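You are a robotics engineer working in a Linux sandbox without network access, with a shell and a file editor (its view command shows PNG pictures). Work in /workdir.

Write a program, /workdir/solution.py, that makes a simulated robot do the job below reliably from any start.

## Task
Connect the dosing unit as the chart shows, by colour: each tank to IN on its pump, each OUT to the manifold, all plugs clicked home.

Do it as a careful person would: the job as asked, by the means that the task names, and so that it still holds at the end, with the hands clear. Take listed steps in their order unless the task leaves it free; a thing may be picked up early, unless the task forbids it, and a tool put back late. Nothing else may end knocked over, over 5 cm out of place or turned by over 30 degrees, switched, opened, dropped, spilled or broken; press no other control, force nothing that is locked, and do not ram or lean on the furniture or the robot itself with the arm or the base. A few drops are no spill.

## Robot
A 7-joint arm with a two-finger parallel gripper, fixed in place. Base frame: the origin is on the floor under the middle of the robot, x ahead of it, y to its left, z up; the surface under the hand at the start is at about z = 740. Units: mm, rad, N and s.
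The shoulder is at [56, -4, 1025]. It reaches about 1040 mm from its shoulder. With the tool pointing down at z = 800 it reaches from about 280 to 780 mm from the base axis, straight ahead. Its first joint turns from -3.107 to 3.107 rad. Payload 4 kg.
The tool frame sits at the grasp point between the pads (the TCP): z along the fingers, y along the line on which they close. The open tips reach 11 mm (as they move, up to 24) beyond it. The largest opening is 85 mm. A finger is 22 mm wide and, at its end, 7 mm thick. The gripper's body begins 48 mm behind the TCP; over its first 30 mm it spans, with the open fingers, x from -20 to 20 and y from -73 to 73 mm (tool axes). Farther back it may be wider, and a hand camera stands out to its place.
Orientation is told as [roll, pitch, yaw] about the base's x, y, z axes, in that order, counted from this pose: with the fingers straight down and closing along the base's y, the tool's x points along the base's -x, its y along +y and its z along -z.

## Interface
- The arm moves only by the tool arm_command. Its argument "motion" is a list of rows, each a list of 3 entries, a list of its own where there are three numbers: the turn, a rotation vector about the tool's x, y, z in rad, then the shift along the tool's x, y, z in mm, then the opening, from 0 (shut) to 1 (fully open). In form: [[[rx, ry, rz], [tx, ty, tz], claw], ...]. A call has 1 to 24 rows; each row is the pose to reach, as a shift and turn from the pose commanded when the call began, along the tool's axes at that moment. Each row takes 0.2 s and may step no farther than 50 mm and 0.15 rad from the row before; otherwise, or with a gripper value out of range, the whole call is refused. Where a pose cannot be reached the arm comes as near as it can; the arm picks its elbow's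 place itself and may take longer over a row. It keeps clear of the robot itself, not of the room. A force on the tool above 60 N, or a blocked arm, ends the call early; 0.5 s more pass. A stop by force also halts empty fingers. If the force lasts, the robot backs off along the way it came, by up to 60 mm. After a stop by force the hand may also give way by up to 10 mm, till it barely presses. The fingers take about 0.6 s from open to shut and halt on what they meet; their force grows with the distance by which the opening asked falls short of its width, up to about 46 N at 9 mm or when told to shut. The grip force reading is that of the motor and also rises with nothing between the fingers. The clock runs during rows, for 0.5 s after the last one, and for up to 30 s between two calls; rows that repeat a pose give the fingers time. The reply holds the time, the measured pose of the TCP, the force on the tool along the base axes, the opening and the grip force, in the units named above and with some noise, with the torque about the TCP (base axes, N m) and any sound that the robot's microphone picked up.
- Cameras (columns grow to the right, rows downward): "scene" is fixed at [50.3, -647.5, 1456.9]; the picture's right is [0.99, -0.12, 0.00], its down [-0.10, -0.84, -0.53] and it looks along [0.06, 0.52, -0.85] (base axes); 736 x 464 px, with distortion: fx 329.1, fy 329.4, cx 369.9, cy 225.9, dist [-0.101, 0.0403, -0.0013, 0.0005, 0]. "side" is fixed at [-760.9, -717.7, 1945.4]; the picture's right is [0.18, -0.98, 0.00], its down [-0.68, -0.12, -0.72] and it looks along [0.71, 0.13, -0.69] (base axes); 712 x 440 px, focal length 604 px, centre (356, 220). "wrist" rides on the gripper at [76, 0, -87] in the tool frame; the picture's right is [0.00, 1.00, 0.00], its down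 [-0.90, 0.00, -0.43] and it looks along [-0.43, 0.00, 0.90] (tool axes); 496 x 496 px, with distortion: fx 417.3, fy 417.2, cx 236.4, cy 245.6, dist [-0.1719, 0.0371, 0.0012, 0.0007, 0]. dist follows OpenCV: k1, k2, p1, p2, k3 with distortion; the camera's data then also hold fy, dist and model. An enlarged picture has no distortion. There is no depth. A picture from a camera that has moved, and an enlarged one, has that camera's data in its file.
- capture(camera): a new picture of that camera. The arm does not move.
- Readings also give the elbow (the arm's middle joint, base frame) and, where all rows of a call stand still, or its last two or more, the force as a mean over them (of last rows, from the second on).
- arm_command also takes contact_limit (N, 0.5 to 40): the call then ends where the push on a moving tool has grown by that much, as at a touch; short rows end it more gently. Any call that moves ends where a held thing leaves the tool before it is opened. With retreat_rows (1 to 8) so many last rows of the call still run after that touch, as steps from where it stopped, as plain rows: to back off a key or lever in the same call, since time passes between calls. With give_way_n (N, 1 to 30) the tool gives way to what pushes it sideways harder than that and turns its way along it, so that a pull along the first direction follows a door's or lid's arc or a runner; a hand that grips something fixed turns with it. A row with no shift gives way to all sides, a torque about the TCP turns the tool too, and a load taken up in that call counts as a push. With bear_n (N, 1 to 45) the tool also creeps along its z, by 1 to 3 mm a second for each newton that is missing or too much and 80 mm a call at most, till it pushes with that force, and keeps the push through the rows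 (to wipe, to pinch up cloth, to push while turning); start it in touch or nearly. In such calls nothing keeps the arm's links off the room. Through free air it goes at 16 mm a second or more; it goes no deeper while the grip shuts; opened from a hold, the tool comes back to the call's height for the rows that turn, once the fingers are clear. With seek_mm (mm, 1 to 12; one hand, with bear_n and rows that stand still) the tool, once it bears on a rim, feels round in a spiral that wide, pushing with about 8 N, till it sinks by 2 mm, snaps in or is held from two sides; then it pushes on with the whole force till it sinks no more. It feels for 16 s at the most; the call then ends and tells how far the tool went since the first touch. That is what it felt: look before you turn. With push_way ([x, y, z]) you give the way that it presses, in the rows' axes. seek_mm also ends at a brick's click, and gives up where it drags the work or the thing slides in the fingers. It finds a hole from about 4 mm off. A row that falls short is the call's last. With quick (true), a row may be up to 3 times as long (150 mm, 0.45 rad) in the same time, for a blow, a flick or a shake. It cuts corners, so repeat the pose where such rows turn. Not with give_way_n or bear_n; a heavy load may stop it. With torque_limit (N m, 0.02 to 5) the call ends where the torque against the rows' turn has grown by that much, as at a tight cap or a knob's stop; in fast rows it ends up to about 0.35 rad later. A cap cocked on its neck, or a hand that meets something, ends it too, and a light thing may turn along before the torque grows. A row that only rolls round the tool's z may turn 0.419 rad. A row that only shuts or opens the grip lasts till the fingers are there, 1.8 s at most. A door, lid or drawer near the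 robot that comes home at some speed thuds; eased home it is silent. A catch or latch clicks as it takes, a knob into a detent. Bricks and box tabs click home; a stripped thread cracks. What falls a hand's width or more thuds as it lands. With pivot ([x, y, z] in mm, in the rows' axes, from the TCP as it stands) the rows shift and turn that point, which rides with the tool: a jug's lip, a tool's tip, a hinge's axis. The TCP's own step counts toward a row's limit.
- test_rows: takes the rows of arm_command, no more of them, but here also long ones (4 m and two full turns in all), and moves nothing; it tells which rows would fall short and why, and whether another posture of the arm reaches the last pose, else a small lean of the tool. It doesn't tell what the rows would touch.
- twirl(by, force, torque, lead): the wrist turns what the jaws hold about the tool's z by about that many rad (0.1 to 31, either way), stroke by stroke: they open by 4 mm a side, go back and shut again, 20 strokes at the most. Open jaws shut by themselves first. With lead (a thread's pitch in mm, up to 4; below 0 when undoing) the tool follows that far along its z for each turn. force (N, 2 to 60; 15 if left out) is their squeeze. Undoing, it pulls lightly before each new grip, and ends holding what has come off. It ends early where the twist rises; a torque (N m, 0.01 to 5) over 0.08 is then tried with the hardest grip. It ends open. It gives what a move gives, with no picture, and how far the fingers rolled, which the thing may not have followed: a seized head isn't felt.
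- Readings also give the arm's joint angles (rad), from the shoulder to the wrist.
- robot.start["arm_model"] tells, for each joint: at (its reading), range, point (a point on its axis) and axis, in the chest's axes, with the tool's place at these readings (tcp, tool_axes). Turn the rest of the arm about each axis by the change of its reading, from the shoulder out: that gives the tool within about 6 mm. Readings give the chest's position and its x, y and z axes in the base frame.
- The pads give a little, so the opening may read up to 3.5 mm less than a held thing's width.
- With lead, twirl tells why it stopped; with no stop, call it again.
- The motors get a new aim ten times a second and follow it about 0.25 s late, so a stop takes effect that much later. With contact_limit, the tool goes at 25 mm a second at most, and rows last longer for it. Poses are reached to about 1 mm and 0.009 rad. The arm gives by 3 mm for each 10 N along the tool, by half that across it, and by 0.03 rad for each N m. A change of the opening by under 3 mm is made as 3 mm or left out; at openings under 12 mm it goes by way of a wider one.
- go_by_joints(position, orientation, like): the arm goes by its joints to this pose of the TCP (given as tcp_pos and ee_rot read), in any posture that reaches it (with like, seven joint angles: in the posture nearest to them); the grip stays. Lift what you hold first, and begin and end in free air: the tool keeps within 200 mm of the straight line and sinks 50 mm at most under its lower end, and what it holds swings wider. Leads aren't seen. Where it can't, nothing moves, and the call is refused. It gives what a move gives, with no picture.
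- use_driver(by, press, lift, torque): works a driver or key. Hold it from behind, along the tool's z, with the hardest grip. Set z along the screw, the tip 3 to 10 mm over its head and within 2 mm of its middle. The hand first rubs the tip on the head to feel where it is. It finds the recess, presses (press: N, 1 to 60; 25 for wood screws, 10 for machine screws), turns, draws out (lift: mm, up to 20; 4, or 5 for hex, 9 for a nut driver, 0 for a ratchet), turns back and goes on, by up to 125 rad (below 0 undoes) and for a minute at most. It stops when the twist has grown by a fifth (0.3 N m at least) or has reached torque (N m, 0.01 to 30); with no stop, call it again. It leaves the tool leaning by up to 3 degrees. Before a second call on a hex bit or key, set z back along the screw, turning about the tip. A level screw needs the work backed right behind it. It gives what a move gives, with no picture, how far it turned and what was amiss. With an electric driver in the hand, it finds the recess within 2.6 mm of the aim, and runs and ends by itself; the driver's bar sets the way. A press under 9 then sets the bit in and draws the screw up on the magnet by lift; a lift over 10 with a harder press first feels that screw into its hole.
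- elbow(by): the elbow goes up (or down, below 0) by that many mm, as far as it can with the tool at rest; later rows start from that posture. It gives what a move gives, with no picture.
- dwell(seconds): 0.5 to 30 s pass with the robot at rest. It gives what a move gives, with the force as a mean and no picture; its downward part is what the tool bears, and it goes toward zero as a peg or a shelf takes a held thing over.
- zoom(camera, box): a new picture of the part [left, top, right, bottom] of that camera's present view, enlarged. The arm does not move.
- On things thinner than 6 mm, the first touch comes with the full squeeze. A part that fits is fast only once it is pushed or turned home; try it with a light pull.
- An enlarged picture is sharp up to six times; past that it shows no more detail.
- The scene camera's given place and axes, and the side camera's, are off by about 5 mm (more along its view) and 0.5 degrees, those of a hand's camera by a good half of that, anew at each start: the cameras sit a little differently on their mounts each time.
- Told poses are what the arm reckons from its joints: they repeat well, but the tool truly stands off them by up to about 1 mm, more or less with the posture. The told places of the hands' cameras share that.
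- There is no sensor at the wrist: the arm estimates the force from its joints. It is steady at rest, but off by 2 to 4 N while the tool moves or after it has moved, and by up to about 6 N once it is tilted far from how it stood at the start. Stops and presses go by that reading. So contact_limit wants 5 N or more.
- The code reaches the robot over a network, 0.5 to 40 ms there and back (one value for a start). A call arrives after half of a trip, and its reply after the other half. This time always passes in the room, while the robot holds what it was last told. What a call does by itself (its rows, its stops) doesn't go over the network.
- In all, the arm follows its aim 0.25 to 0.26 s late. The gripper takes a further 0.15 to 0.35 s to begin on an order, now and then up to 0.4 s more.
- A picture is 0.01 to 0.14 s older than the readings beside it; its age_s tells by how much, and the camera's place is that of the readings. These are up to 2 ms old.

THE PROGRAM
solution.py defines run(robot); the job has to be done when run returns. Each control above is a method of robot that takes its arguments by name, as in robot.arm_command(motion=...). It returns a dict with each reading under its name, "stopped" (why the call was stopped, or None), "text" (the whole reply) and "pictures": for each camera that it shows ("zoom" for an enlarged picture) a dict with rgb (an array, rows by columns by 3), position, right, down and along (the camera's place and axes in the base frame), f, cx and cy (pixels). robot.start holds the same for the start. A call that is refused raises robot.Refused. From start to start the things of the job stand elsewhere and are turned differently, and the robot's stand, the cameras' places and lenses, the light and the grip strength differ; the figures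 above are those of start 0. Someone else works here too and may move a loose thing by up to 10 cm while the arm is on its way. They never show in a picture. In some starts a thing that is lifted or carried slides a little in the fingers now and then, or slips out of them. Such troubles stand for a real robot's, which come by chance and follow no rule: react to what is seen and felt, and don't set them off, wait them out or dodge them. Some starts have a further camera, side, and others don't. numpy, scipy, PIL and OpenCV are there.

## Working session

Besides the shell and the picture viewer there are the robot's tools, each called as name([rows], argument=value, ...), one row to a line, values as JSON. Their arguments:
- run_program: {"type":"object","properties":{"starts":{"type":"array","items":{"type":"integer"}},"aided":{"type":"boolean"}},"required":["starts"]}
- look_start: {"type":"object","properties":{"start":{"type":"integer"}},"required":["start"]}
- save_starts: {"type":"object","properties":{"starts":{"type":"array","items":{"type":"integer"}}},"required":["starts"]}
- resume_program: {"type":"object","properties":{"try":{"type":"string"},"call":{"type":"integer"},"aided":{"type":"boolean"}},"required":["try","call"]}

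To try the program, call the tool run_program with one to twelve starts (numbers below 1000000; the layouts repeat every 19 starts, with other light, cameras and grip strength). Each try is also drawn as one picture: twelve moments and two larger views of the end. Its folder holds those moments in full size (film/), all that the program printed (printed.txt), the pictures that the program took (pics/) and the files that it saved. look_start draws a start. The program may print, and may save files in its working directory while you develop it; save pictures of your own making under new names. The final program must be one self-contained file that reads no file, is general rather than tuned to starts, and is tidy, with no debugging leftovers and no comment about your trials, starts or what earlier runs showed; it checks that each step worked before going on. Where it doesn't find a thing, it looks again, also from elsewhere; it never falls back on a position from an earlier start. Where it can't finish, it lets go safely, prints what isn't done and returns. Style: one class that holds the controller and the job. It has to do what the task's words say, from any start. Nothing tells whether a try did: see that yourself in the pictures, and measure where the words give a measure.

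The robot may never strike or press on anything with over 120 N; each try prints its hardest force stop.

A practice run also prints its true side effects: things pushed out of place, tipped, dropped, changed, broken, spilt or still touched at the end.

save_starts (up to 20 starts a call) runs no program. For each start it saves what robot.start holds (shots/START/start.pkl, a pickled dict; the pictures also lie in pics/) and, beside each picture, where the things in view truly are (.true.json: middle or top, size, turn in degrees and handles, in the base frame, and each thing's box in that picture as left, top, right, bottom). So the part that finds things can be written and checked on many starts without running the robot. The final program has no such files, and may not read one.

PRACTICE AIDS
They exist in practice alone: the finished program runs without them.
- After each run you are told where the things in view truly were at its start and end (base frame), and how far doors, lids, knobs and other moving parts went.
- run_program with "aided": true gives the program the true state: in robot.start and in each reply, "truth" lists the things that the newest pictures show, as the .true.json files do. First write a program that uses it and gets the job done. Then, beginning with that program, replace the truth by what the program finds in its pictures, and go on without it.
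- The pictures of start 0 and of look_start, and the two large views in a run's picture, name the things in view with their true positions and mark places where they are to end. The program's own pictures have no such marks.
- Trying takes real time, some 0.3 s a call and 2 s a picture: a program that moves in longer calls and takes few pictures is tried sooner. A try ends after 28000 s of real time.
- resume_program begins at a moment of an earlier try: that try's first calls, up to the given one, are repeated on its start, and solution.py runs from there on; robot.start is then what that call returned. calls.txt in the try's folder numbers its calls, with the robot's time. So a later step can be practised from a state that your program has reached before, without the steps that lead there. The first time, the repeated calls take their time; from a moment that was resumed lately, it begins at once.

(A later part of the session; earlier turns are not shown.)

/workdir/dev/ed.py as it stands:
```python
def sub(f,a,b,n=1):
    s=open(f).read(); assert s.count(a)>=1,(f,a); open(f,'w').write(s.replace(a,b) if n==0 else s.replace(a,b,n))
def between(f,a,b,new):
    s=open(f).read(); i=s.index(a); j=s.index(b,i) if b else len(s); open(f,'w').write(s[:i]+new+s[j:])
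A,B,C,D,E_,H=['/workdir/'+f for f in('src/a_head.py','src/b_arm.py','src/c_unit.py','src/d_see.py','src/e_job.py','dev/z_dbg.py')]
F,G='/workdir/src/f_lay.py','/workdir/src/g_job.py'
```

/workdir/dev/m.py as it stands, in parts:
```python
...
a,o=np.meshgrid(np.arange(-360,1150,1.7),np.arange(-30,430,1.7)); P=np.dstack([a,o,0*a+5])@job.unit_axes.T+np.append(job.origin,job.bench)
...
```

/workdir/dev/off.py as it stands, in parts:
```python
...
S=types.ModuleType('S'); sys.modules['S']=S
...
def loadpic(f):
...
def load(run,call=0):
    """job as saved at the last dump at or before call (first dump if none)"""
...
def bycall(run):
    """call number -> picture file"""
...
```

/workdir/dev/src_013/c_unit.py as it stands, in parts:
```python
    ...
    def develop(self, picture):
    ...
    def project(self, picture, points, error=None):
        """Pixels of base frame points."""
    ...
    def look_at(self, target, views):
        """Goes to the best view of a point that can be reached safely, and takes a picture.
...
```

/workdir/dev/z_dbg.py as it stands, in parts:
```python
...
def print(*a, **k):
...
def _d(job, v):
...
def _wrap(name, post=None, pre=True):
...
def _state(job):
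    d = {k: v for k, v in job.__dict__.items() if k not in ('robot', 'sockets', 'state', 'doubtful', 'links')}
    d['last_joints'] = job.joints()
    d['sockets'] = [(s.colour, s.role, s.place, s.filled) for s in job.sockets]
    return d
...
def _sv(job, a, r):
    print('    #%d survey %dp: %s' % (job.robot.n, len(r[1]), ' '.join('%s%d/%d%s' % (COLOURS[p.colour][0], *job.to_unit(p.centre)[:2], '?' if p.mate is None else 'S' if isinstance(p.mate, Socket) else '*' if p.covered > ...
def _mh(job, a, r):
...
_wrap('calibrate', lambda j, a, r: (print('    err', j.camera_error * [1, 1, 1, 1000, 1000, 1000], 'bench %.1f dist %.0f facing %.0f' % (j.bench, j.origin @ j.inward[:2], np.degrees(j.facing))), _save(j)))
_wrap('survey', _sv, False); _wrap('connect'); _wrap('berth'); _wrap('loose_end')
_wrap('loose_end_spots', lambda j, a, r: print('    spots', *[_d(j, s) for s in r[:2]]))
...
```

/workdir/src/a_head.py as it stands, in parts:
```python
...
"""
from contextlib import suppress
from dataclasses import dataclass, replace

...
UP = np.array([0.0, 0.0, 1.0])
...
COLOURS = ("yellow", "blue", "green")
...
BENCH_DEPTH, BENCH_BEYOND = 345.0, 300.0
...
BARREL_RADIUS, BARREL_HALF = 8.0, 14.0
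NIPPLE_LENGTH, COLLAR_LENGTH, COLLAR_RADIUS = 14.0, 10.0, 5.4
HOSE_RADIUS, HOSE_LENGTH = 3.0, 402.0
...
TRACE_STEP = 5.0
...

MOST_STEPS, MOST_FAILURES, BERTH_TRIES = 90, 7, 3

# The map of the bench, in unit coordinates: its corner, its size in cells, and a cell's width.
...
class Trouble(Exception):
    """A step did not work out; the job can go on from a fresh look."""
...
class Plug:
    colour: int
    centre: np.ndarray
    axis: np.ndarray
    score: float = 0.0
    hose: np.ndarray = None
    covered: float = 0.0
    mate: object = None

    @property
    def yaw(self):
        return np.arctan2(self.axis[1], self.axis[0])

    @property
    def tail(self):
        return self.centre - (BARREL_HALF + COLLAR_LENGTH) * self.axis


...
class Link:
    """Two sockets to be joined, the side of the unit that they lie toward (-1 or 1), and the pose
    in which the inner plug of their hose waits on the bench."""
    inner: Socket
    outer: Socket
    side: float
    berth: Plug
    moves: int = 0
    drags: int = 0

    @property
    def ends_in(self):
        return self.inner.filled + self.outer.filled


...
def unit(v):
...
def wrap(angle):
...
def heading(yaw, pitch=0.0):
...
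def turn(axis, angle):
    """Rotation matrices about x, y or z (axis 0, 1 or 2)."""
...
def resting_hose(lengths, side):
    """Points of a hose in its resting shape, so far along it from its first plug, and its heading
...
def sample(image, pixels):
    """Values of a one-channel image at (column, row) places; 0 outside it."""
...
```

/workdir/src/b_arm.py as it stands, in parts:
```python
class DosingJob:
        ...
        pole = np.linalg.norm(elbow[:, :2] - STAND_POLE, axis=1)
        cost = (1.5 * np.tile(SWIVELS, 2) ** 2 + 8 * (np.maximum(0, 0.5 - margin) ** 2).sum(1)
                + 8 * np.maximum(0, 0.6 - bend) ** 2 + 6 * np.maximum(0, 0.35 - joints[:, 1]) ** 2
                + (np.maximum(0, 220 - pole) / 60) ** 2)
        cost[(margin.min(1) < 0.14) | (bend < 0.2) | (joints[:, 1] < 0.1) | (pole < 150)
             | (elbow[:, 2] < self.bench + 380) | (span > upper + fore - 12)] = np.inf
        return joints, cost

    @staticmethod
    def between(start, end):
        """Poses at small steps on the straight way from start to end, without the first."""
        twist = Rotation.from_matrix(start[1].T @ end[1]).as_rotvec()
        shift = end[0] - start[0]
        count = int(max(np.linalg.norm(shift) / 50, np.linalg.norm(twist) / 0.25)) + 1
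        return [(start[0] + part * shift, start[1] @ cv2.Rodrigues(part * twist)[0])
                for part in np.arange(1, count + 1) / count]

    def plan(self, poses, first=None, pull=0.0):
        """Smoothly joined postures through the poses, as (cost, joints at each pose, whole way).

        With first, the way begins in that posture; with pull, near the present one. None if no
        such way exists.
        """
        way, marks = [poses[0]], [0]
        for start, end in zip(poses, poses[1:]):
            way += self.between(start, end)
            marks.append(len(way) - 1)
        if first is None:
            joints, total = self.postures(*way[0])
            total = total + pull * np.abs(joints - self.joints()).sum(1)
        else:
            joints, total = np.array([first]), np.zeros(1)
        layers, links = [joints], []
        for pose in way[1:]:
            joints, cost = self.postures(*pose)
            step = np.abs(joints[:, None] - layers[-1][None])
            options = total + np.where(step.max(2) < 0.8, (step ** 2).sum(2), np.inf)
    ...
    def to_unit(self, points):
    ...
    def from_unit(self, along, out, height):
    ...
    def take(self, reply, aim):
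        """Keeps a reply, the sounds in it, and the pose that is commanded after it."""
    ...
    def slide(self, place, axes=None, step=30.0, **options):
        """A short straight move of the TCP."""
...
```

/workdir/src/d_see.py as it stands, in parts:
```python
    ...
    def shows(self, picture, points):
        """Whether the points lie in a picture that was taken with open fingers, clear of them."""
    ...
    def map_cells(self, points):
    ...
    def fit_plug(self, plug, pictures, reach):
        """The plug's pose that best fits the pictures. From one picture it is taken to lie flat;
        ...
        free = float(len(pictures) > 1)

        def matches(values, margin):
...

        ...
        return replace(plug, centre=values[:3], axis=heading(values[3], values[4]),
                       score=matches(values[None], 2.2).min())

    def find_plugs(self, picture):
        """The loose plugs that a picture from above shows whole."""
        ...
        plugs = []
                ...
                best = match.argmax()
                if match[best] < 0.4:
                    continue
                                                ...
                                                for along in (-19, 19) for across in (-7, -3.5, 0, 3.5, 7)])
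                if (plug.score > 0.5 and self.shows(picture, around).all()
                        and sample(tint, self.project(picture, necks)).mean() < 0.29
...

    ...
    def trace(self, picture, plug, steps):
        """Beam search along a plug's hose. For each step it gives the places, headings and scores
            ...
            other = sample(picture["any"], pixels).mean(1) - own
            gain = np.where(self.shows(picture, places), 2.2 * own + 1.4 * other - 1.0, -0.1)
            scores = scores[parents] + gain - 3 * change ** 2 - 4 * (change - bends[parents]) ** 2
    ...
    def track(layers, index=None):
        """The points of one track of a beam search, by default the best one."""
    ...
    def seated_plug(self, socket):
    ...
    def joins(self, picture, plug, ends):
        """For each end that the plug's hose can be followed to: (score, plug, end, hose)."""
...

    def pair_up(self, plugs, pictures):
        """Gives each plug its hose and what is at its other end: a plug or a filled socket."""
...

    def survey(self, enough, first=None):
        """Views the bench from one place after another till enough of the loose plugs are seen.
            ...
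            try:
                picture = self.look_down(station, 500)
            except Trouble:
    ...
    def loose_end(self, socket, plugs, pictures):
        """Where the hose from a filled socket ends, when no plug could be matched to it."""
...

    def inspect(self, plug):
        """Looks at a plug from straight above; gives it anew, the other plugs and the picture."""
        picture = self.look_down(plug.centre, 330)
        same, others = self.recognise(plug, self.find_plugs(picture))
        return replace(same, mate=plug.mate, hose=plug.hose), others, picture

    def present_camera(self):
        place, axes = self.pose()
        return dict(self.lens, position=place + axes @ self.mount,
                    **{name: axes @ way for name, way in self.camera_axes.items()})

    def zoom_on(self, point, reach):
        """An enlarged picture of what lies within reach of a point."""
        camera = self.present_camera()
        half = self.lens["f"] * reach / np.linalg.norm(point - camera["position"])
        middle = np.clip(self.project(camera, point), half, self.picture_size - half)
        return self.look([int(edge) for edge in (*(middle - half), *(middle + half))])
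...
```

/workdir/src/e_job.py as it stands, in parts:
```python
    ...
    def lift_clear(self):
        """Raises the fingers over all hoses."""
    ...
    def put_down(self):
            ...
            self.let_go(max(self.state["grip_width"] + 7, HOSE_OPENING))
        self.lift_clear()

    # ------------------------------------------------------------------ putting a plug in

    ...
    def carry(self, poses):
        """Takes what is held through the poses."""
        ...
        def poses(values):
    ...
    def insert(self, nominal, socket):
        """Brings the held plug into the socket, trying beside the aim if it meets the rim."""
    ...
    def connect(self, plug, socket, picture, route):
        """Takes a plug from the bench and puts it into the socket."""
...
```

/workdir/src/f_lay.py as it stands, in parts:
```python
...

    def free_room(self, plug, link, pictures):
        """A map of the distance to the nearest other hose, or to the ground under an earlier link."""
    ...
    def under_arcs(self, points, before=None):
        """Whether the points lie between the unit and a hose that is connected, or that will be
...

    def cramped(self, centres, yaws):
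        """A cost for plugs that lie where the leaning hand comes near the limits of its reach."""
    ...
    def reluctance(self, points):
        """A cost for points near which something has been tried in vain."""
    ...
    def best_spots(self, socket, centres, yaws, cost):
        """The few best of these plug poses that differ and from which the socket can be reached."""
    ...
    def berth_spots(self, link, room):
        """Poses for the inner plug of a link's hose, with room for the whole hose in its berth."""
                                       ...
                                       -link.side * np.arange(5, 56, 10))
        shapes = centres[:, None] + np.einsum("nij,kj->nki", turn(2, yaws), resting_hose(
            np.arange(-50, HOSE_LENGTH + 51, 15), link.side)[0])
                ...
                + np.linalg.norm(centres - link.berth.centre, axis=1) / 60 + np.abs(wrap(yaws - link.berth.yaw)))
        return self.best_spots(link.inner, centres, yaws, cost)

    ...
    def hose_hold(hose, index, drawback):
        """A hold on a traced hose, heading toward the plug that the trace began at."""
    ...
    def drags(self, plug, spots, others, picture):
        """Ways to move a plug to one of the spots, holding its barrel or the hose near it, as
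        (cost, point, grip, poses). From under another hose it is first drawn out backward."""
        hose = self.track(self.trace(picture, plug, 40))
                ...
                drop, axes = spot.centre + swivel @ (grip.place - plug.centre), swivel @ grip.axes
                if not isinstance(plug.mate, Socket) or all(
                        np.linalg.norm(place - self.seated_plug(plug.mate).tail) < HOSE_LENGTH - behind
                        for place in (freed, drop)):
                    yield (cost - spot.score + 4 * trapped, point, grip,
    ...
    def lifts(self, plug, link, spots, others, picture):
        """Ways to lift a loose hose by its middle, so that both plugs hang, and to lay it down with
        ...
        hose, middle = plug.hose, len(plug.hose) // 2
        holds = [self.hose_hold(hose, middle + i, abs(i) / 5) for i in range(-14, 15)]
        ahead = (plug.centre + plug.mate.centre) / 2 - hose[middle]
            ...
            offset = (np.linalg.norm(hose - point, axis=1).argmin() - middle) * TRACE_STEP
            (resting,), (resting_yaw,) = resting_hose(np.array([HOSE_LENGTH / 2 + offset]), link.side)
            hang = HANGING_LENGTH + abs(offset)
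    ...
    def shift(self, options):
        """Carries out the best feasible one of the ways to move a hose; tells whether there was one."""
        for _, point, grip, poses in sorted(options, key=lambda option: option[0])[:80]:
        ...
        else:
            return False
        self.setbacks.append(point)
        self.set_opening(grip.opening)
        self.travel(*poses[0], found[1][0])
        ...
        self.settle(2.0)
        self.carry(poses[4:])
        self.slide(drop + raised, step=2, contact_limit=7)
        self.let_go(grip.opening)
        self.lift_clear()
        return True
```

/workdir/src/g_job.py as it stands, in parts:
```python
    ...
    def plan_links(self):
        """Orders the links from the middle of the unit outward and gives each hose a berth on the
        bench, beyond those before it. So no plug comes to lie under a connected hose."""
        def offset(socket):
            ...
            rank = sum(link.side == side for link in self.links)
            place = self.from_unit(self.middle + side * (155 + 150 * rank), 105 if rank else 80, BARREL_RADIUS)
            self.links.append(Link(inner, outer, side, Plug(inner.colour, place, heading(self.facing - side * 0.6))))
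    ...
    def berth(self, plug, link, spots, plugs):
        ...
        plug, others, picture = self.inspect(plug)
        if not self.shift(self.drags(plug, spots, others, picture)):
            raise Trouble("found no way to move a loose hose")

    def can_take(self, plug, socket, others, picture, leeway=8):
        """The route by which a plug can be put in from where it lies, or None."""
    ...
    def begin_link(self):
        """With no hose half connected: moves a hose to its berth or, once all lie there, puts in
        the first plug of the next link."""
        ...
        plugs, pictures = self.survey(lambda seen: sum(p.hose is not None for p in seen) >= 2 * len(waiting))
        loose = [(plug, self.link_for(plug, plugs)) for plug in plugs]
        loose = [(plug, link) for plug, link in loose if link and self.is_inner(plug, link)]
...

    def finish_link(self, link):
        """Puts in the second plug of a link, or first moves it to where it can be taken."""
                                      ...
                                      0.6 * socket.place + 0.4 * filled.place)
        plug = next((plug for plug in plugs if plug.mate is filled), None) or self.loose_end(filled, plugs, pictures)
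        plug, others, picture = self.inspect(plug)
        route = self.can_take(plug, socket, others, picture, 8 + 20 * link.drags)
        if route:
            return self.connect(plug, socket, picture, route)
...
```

View /workdir/dev/v.png

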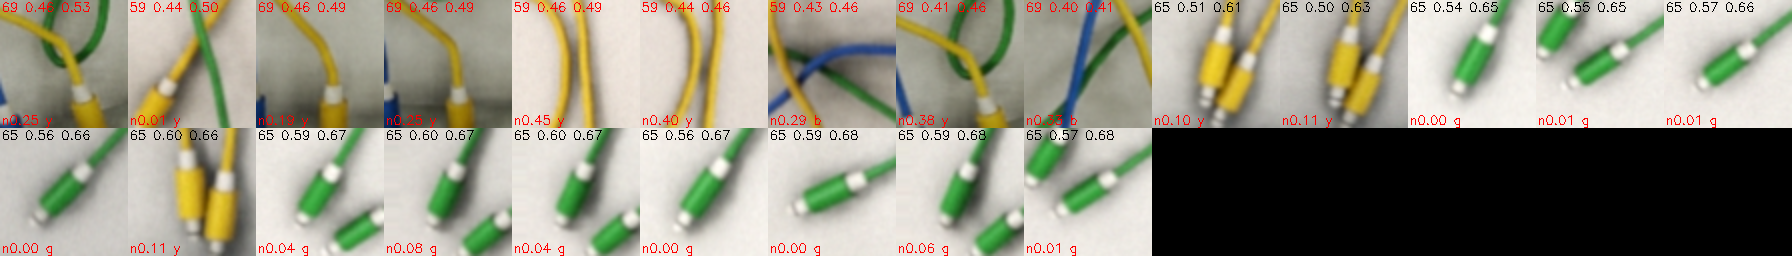

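```bash
cd /workdir; cat > /tmp/t.py <<'EOF'
import sys; sys.path.insert(0,'/workdir/dev')
from off import *
run='runs/016_start65'; bc=bycall(run)
for n,tg,col in ((192,(281,63),2),(146,(281,63),2),(551,(229,54),2),(551,(128,148),2),(237,(462,33),0)):
    job,_=load(run,n); pt=job.from_unit(*tg,8)
    for c in [c for c in bc if c<=n][-7:]:
        q=job.develop(loadpic(bc[c]))
        if not job.shows(q,pt): continue
        ps=job.find_plugs(q); near=[p for p in ps if np.linalg.norm(p.centre-pt)<12]
        p=near[0] if near else job.fit_plug(S.Plug(col,pt,S.heading(job.facing)),[q],2)
        around=p.centre+36*S.heading(p.yaw+np.array([-.3,.3,np.pi-.3,np.pi+.3]))
        js=job.joins(q,p,[o for o in ps if o is not p and o.colour==col])
        lay=job.trace(q,p,78)
        print(n,c,tg,bool(near),'score %.2f'%p.score,'shown',job.shows(q,around).all(),'tint %.2f'%S.sample(q['tint'][col],job.project(q,pt[None]))[0],'dist %.0f'%np.linalg.norm(q['position']-pt),'joins',[round(j[0],2) for j in js],'trace %.2f'%(lay[-1][2].max()/78))
EOF
python3 /tmp/t.py; python3 dev/m.py 016_start65 2 90 330
```

```text
192 180 (281, 63) False score 0.68 shown False tint 0.98 dist 462 joins [np.float64(0.31)] trace 0.30
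146 134 (281, 63) True score 0.63 shown True tint 1.00 dist 522 joins [] trace 0.22
551 536 (229, 54) True score 0.61 shown True tint 0.83 dist 529 joins [] trace 0.21
551 542 (229, 54) False score 0.61 shown False tint 0.98 dist 535 joins [] trace 0.22
551 533 (128, 148) True score 0.60 shown True tint 0.86 dist 545 joins [] trace -0.04
551 536 (128, 148) True score 0.62 shown True tint 0.83 dist 496 joins [] trace 0.21
551 542 (128, 148) True score 0.62 shown True tint 0.99 dist 545 joins [] trace 0.21
551 551 (128, 148) True score 0.63 shown True tint 0.81 dist 513 joins [] trace 0.02
237 222 (462, 33) False score 0.59 shown False tint 0.91 dist 541 joins [np.float64(0.56)] trace 0.57
237 225 (462, 33) False score 0.61 shown False tint 1.00 dist 475 joins [] trace 0.72
```

View /workdir/dev/v.png

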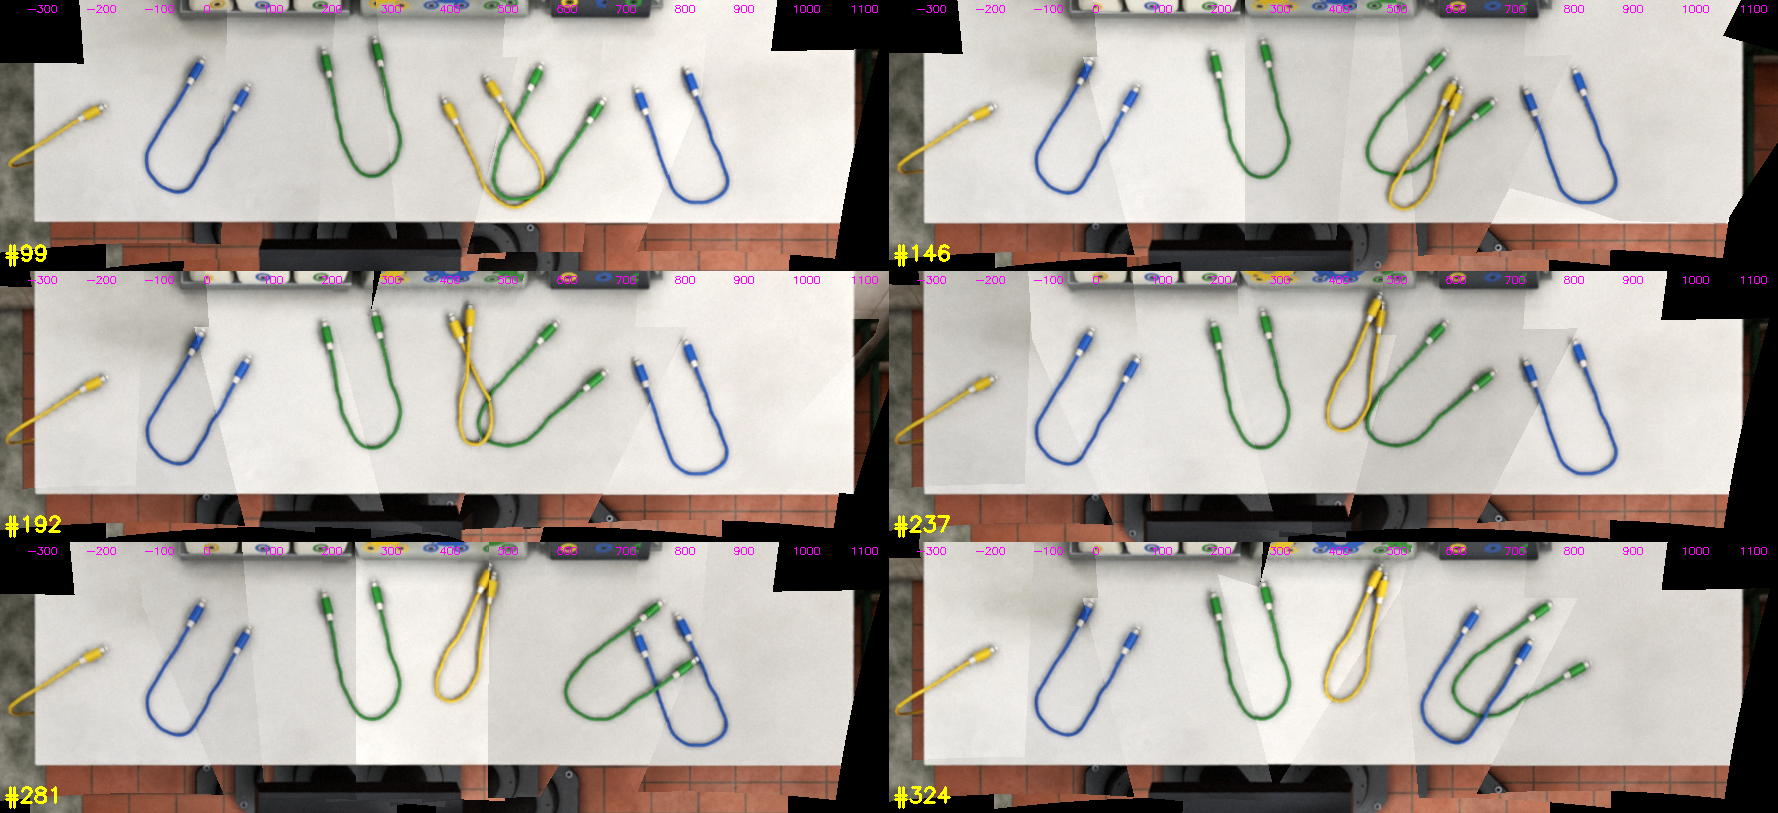

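```bash
cd /workdir; cp -r src dev/src_016; python3 - <<'EOF'
import sys; sys.path.insert(0,'/workdir/dev')
from ed import *
sub(A,'from contextlib import suppress\n','import heapq\nfrom contextlib import suppress\n')
sub(A,'    covered: float = 0.0\n','    covered: np.ndarray = None\n')
sub(A,'MOST_STEPS, MOST_FAILURES, BERTH_TRIES = 90, 7, 3\n','''# Hoses wait in slanting lanes on the bench: where the first begins, their width and their slant.
FIRST_LANE, LANE_WIDTH, LANE_SLANT = 135.0, 150.0, 0.6
MOST_STEPS, MOST_FAILURES = 90, 7
''')
between(A,'''    """Two sockets to be joined''','''    moves: int''','''    """Two sockets to be joined, the side of the unit that they lie toward (-1 or 1), the bounds of
    their hose's lane, and the pose in which its inner plug waits there."""
    inner: Socket
    outer: Socket
    side: float
    lane: tuple
    berth: Plug
''')
# perception
sub(D,'score=matches(values[None], 2.2).min())','score=matches(values[None], 3.0).min())')
sub(D,'if (plug.score > 0.5 and','if (plug.score > 0.55 and')
sub(D,'if match[best] < 0.4:','if match[best] < 0.36:')
sub(D,'''            gain = np.where(self.shows(picture, places), 2.2 * own + 1.4 * other - 1.0, -0.1)''',
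'''            gain = np.minimum(2.8 * own + 1.6 * other - 1.0, 0.6 + 0.6 * own)
            gain = np.where(self.shows(picture, places), gain, -0.1)''')
between(D,'    def pair_up(','    def survey(','''    def tie(self, plug, end, hose, picture):
        """Notes a plug's hose, where other hoses cover it, and the plug or socket at its end."""
        pixels = self.project(picture, hose)
        covered = hose[sample(picture["any"], pixels) > sample(picture["tint"][plug.colour], pixels) + 0.3]
        plug.mate, plug.hose, plug.covered = end, hose, covered
        if isinstance(end, Plug):
            end.mate, end.hose, end.covered = plug, hose[::-1], covered

    def open_ends(self, plugs):
        """The plugs, and the sockets of half connected hoses, whose other end is not known yet."""
        return ([s for s in self.sockets if s.filled and not s.partner.filled and all(p.mate is not s for p in plugs)]
                + [plug for plug in plugs if plug.mate is None])

    def pair_up(self, plugs, pictures):
        """Pairs the ends between which a hose can be followed."""
        ends = self.open_ends(plugs)
        found = [(*join, picture) for plug in plugs for picture in pictures if self.shows(picture, plug.tail)
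                 for join in self.joins(picture, plug, [e for e in ends if e is not plug and e.colour == plug.colour])]
        for _, plug, end, hose, picture in sorted(found, key=lambda join: -join[0]):
            if {plug, end} <= set(self.open_ends(plugs)):
                self.tie(plug, end, hose, picture)

    def pair_rest(self, plugs, pictures):
        """Follows the hoses from the ends that are left. Where no plug was found at the far end of
        one, it adds a plug there."""
        traces = []
        for end in self.open_ends(plugs):
            start = self.seated_plug(end) if isinstance(end, Socket) else end
            for picture in pictures:
                if self.shows(picture, start.tail):
                    layers = self.trace(picture, start, int(HOSE_LENGTH / TRACE_STEP))
                    traces.append((layers[-1][2].max(), end, self.track(layers)[::-1], picture))
        for _, end, hose, picture in sorted(traces, key=lambda trace: -trace[0]):
            if end in self.open_ends(plugs):
                axis = unit(hose[0] - hose[4])
                guess = Plug(end.colour, hose[0] + (BARREL_HALF + COLLAR_LENGTH) * axis + 4 * UP, axis)
                near = [p for p in plugs if p.colour == end.colour and p.mate is None and p is not end
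                        and np.linalg.norm(p.centre - guess.centre) < 120]
                plugs += [] if near else [guess]
                self.tie(min(near or [guess], key=lambda p: np.linalg.norm(p.centre - guess.centre)), end, hose, picture)

    def look_down(self, target, distance, high=0.1):
        """A picture from as nearly straight above the target as the arm can take."""
        return self.look_at(target, [(2 * abs(side) + 4 * slope + 6 * (1 - share), self.facing + side,
                                      slope, share * distance, high)
                                     for side in (0, -0.3, 0.3, -0.7, 0.7)
                                     for slope in (0.0, 0.12, 0.24, 0.36, 0.5, 0.65, 0.8)
                                     for share in (1, 0.9, 0.8)])

''')
sub(D,'picture = self.look_down(station, 500)','picture = self.look_down(station, 500, 0.2)')
between(D,'''        if first is None:
            self.expected''','    def inspect(','''        self.pair_rest(plugs, pictures)
        if first is None:
            self.expected = [plug.hose.mean(0) for plug in plugs]
        return plugs, pictures

''')
between(D,'    def inspect(','    def present_camera(','''    def inspect(self, plug):
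        """Looks at a plug from straight above; gives it anew, the other plugs and the picture. A plug
        that is not seen again is looked for anew once; after that it is taken to be hidden."""
        picture = self.look_down(plug.centre, 330)
        plugs = self.find_plugs(picture)
        same = min((p for p in plugs if p.colour == plug.colour and p.axis @ plug.axis > 0.7),
                   key=lambda p: np.linalg.norm(p.centre - plug.centre), default=None)
        if same is None or np.linalg.norm(same.centre - plug.centre) > 30:
            if plug.score > 0 and not self.reluctance(plug.centre):
                self.setbacks.append(plug.centre)
                raise Trouble("a plug is no longer where it was seen")
            same = replace(plug, score=0.0)
        return (replace(plug, centre=same.centre, axis=same.axis, score=same.score),
                [other for other in plugs if other is not same], picture)

''')
# laying
between(F,'''    @staticmethod
    def outline(''','    def free_room(','''    @staticmethod
    def outline(plug):
        """Points along a plug, its hose, and the loose plug at its other end."""
        ends = [end for end in (plug, plug.mate) if isinstance(end, Plug)]
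        return np.vstack([end.centre + np.outer(np.arange(-24, 29, 4), end.axis) for end in ends] + [plug.hose])

    @staticmethod
    def laid_out(link, centres, yaws):
        """Points along resting hoses for a link, whose inner plugs have these places and headings."""
        return centres[..., None, :] + np.einsum("...ij,kj->...ki", turn(2, yaws), resting_hose(
            np.arange(-50, HOSE_LENGTH + 51, 15), link.side)[0])

''')
between(F,'        shapes = centres[:, None] + np.einsum','        return self.best_spots(link.inner','''        shapes = self.laid_out(link, centres, yaws)
        gaps = sample(room, self.map_cells(shapes))
        reach = np.abs(self.to_unit(shapes)[..., 0] - self.middle).max(1)
        cost = (np.maximum(0, 36 - gaps.min(1)) / 10 + (gaps < 10).sum(1) / 4
                + np.maximum(0, 35 - self.on_table(shapes).min(1)) / 5
                + np.maximum(0, reach + 100 - self.middle - BENCH_BEYOND) / 10 + self.out_of_lane(shapes, link) / 15
                + np.linalg.norm(centres - link.berth.centre, axis=1) / 60 + np.abs(wrap(yaws - link.berth.yaw)))
''')
sub(F,'    def cramped(','''    def out_of_lane(self, points, link):
        """How far the farthest of the points (last but one axis) lies outside a link's lane."""
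        along, out, _ = np.moveaxis(self.to_unit(points), -1, 0)
        along = link.side * (along - self.middle)
        across = along + np.tan(LANE_SLANT) * (out - 105)
        return np.max([link.lane[0] - across, across - link.lane[1], 10 - along, 0 * along], axis=(0, -1))

    def cramped(''')
sub(F,'''holds = [self.hose_hold(hose, middle + i, abs(i) / 5) for i in range(-14, 15)]''',
'''holds = [self.hose_hold(hose, i, abs(i - middle) / 5) for i in range(3, len(hose) - 3)]''')
sub(F,'np.array([HOSE_LENGTH / 2 + offset]), link.side)','HOSE_LENGTH / 2 + np.clip([offset], -70, 70), link.side)')
sub(F,'''        self.carry(poses[4:])
''','''        self.carry(poses[4:])
        stroke = 22 * unit((poses[-2][0] - drop) * [1, 1, 0])
        for share in (-1, 1, -1, 1, 0) if stroke.any() else ():
            self.slide(poses[-1][0] + share * stroke, step=12)
''')
sub(F,'''"""Carries out the best feasible one of the ways to move a hose; tells whether there was one."""''','''"""Carries out the best feasible one of the ways to move a hose. One that is laid out lengthwise
        is slid to and fro at the end, which lets it take its resting shape."""''')
sub(F,'''        else:
            return False
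''','''        else:
            raise Trouble("found no way to move a hose")
''')
sub(F,'''        self.lift_clear()
        return True
''','''        self.lift_clear()
''')
sub(F,'''                if not isinstance(plug.mate, Socket) or all(
                        np.linalg.norm(place - self.seated_plug(plug.mate).tail) < HOSE_LENGTH - behind
                        for place in (freed, drop)):''','''                if cdist([freed, drop], [self.seated_plug(plug.mate).tail]).max() < HOSE_LENGTH - behind:''')
sub(F,'"""Ways to move a plug to one of the spots, holding its barrel or the hose near it, as\n        (cost, point, grip, poses). From under another hose it is first drawn out backward."""',
 '"""Ways to move the second plug of a link to one of the spots, holding its barrel or its hose, as\n        (cost, point, grip, poses). From under another hose it is first drawn out backward."""')
between(G,'''            place = self.from_unit(self.middle + side''','    def can_take(','''            begin = FIRST_LANE + rank * LANE_WIDTH
            place = self.from_unit(self.middle + side * (begin + 20), 105 if rank else 80, BARREL_RADIUS)
            lane = (begin if rank else -np.inf, begin + LANE_WIDTH if rank < len(COLOURS) - 1 else np.inf)
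            self.links.append(Link(inner, outer, side, lane,
                                   Plug(inner.colour, place, heading(self.facing - side * LANE_SLANT))))

    @staticmethod
    def inner_end(plug, link):
        """The plug of a loose hose from which it bends toward the link's side."""
        legs = np.diff(plug.hose[15:-15], axis=0)
        return plug if link.side * wrap(np.diff(np.arctan2(legs[:, 1], legs[:, 0]))).sum() > 0 else plug.mate

    def is_berthed(self, plug, link):
        """Whether a loose hose lies ready for a link; the more often it was tried, the less exactly."""
        outline = self.outline(plug)
        return (plug.colour == link.inner.colour and self.out_of_lane(outline, link) < 25 + 20 * link.moves
                and self.on_table(outline).min() > -70
                and (link.moves > 2 or not self.under_arcs(outline, link).any()))

    def next_move(self, hoses, links):
        """The first move, as (hose, link), of the best way to get the hoses into their lanes; None if
        they are there. It avoids lifting a hose from under another or laying it on one, if need be
        by parking one in the wrong lane. A hose is given by one of its plugs."""
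        def burden(lower, upper):
            points = lower.covered[cdist(lower.covered, self.outline(upper)).min(1) < 8]
            return (np.linalg.norm(points - lower.hose[len(lower.hose) // 2], axis=1) < 80).any() * 4 + points.any() * 0.6

        homes = [next((k for k, link in enumerate(links) if self.is_berthed(hose, link)), -1) for hose in hoses]
        homes = [-1 if home in homes[:i] else home for i, home in enumerate(homes)]
        burdens = [[0 if upper is lower else burden(lower, upper) for upper in hoses] for lower in hoses]
        blocks = [[5 * (home < 0 and cdist(self.outline(hose), self.laid_out(link, link.berth.centre, link.berth.yaw)).min() < 25)
                   for hose, home in zip(hoses, homes)] for link in links]
        wanted = sum(min(sum(hose.colour == c for hose in hoses), sum(link.inner.colour == c for link in links))
                     for c in range(len(COLOURS)))
        queue, done = [(0.0, (-1,) * len(hoses), ())], set()
        while queue:
            cost, moved, first = heapq.heappop(queue)
            if moved in done:
                continue
            done.add(moved)
            lanes = [home if lane < 0 else lane for lane, home in zip(moved, homes)]
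            if sum(lane >= 0 and links[lane].inner.colour == hose.colour for hose, lane in zip(hoses, lanes)) == wanted:
                return (hoses[first[0]], links[first[1]]) if first else None
            for i, hose in enumerate(hoses):
                lying = [j for j, lane in enumerate(moved) if lane < 0 and j != i]
                effort = 1 + (sum(burdens[i][j] for j in lying) + 2 * self.reluctance(hose.hose.mean(0))
                              if moved[i] < 0 else 0)
                for k in set(range(len(links))) - set(lanes):
                    step = effort + sum(blocks[k][j] for j in lying) + np.linalg.norm(hose.centre - links[k].berth.centre) / 5000
                    heapq.heappush(queue, (cost + step, (*moved[:i], k, *moved[i + 1:]), first or (i, k)))
        return None

    def berth(self, plug, link, plugs, pictures):
        """Lays a loose hose into a link's lane."""
        plug = self.inner_end(plug, link)
        link.moves += plug.colour == link.inner.colour
        self.setbacks.append(plug.hose.mean(0))
        self.expected.append(link.berth.centre)
        spots = self.berth_spots(link, self.free_room(plug, link, pictures))
        on_table = plug.hose[self.on_table(plug.hose) > 0]
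        picture = self.look_down(on_table[cdist(on_table, plug.hose[[len(plug.hose) // 2]]).argmin()], 360)
        self.shift(self.lifts(plug, link, spots, [p for p in plugs if p not in (plug, plug.mate)], picture))

''')
between(G,'''        loose = [(plug, self.link_for''','    def finish_link(','''        hoses = [plug for i, plug in enumerate(plugs) if isinstance(plug.mate, Plug) and plug.mate not in plugs[:i]]
        move = self.next_move(hoses, waiting)
        if move:
            return self.berth(*move, plugs, pictures)
        ready = [(hose, link) for link in waiting for hose in hoses if self.is_berthed(hose, link)]
        if not ready:
            raise Trouble("found no plug to go on with")
        hose, link = ready[0]
        plug, others, picture = self.inspect(self.inner_end(hose, link))
        route = self.can_take(plug, link.inner, others, picture, 8 + 10 * link.moves)
        if route:
            return self.connect(plug, link.inner, picture, route)
        self.berth(hose, link, plugs, pictures)

''')
sub(G,'''        plug = next((plug for plug in plugs if plug.mate is filled), None) or self.loose_end(filled, plugs, pictures)
''','''        plug = next((plug for plug in plugs if plug.mate is filled), None)
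        if plug is None:
            raise Trouble(f"lost sight of the hose from {filled}")
''')
sub(G,'''        if not self.shift(self.drags(plug, spots, others, picture)):
            raise Trouble(f"found no way to move the plug for {socket}")''','''        self.shift(self.drags(plug, spots, others, picture))''')
sub(G,'''gives each hose a berth on the
        bench, beyond those before it.''','''gives each hose a lane on the
        bench, beyond those before it.''')
sub(G,'"""With no hose half connected: moves a hose to its berth or,','"""With no hose half connected: moves a hose to its lane or,')
sub(H,"'?' if p.mate is None else 'S' if isinstance(p.mate, Socket) else '*' if p.covered > .5 else '')","('?' if p.score == 0 else '') + ('S' if isinstance(p.mate, Socket) else '*' if p.covered is not None and len(p.covered) else ''))")
sub(H,"_wrap('loose_end')","_wrap('berth_spots', lambda j, a, r: print('    to', *[_d(j, s) for s in r[:1]]), False)")
sub(H,"if k not in ('robot',","if not callable(v) and k not in ('robot',")
EOF
cat > dev/t10.py <<'EOF'
# offline: re-run survey analysis + lane plan on logged surveys
import sys,time; sys.path.insert(0,'/workdir/dev')
from off import *
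for pre in sys.argv[2:]:
    run=glob.glob('/workdir/runs/'+pre+'*')[0]; bc=bycall(run)
    sv=[(int(m[1]),int(m[2])) for m in re.finditer(r'#(\d+) survey (\d+)p',open(run+'/log.txt').read())]
    for n,k in sv[:int(sys.argv[1])]:
        job,_=load(run,n); job.setbacks=[]; job.state=dict(job.state); job.state['joint angles']=job.last_joints
        ps=iter([job.develop(loadpic(bc[c])) for c in [c for c in bc if c<=n][-k:]])
        def ld(*a):
            try: return next(ps)
            except StopIteration: raise S.Trouble('x')
        job.look_down=ld; t=time.time()
        plugs,pictures=job.survey(lambda seen: False)
        hoses=[p for i,p in enumerate(plugs) if isinstance(p.mate,S.Plug) and p.mate not in plugs[:i]]; t1=time.time()
        m=job.next_move(hoses,[l for l in job.links if l.ends_in==0])
        f=lambda p:'%s%d/%d%s%s'%('ybg'[p.colour],job.to_unit(p.centre)[0],job.to_unit(p.mate.centre)[0],'?'*(p.mate.score==0),'*'*(len(p.covered)>0))
        print(pre[-2:],n,*[f(p) for p in sorted(hoses,key=lambda p:job.to_unit(p.centre)[0])],'->',m and (f(m[0]),str(m[1].inner)),'%.0f+%.1fs'%(t1-t,time.time()-t1))
EOF
timeout 570 python3 dev/t10.py 4 016_start65 016_start64; timeout 500 python3 dev/t10.py 1 016_start66 016_start67 016_start68 016_start69 016_start70 016_start71
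```

```text
Traceback (most recent call last):
  File "/workdir/dev/t10.py", line 18, in <module>
    print(pre[-2:],n,*[f(p) for p in sorted(hoses,key=lambda p:job.to_unit(p.centre)[0])],'->',m and (f(m[0]),str(m[1].inner)),'%.0f+%.1fs'%(t1-t,time.time()-t1))
                       ~^^^
  File "/workdir/dev/t10.py", line 17, in <lambda>
    f=lambda p:'%s%d/%d%s%s'%('ybg'[p.colour],job.to_unit(p.centre)[0],job.to_unit(p.mate.centre)[0],'?'*(p.mate.score==0),'*'*(len(p.covered)>0))
                                                                                                     ~~~^^~~~~~~~~~~~~~~~~
TypeError: can't multiply sequence by non-int of type 'numpy.bool'
Traceback (most recent call last):
  File "/workdir/dev/t10.py", line 18, in <module>
    print(pre[-2:],n,*[f(p) for p in sorted(hoses,key=lambda p:job.to_unit(p.centre)[0])],'->',m and (f(m[0]),str(m[1].inner)),'%.0f+%.1fs'%(t1-t,time.time()-t1))
                       ~^^^
  File "/workdir/dev/t10.py", line 17, in <lambda>
    f=lambda p:'%s%d/%d%s%s'%('ybg'[p.colour],job.to_unit(p.centre)[0],job.to_unit(p.mate.centre)[0],'?'*(p.mate.score==0),'*'*(len(p.covered)>0))
                                                                                                     ~~~^^~~~~~~~~~~~~~~~~
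TypeError: can't multiply sequence by non-int of type 'numpy.bool'
```

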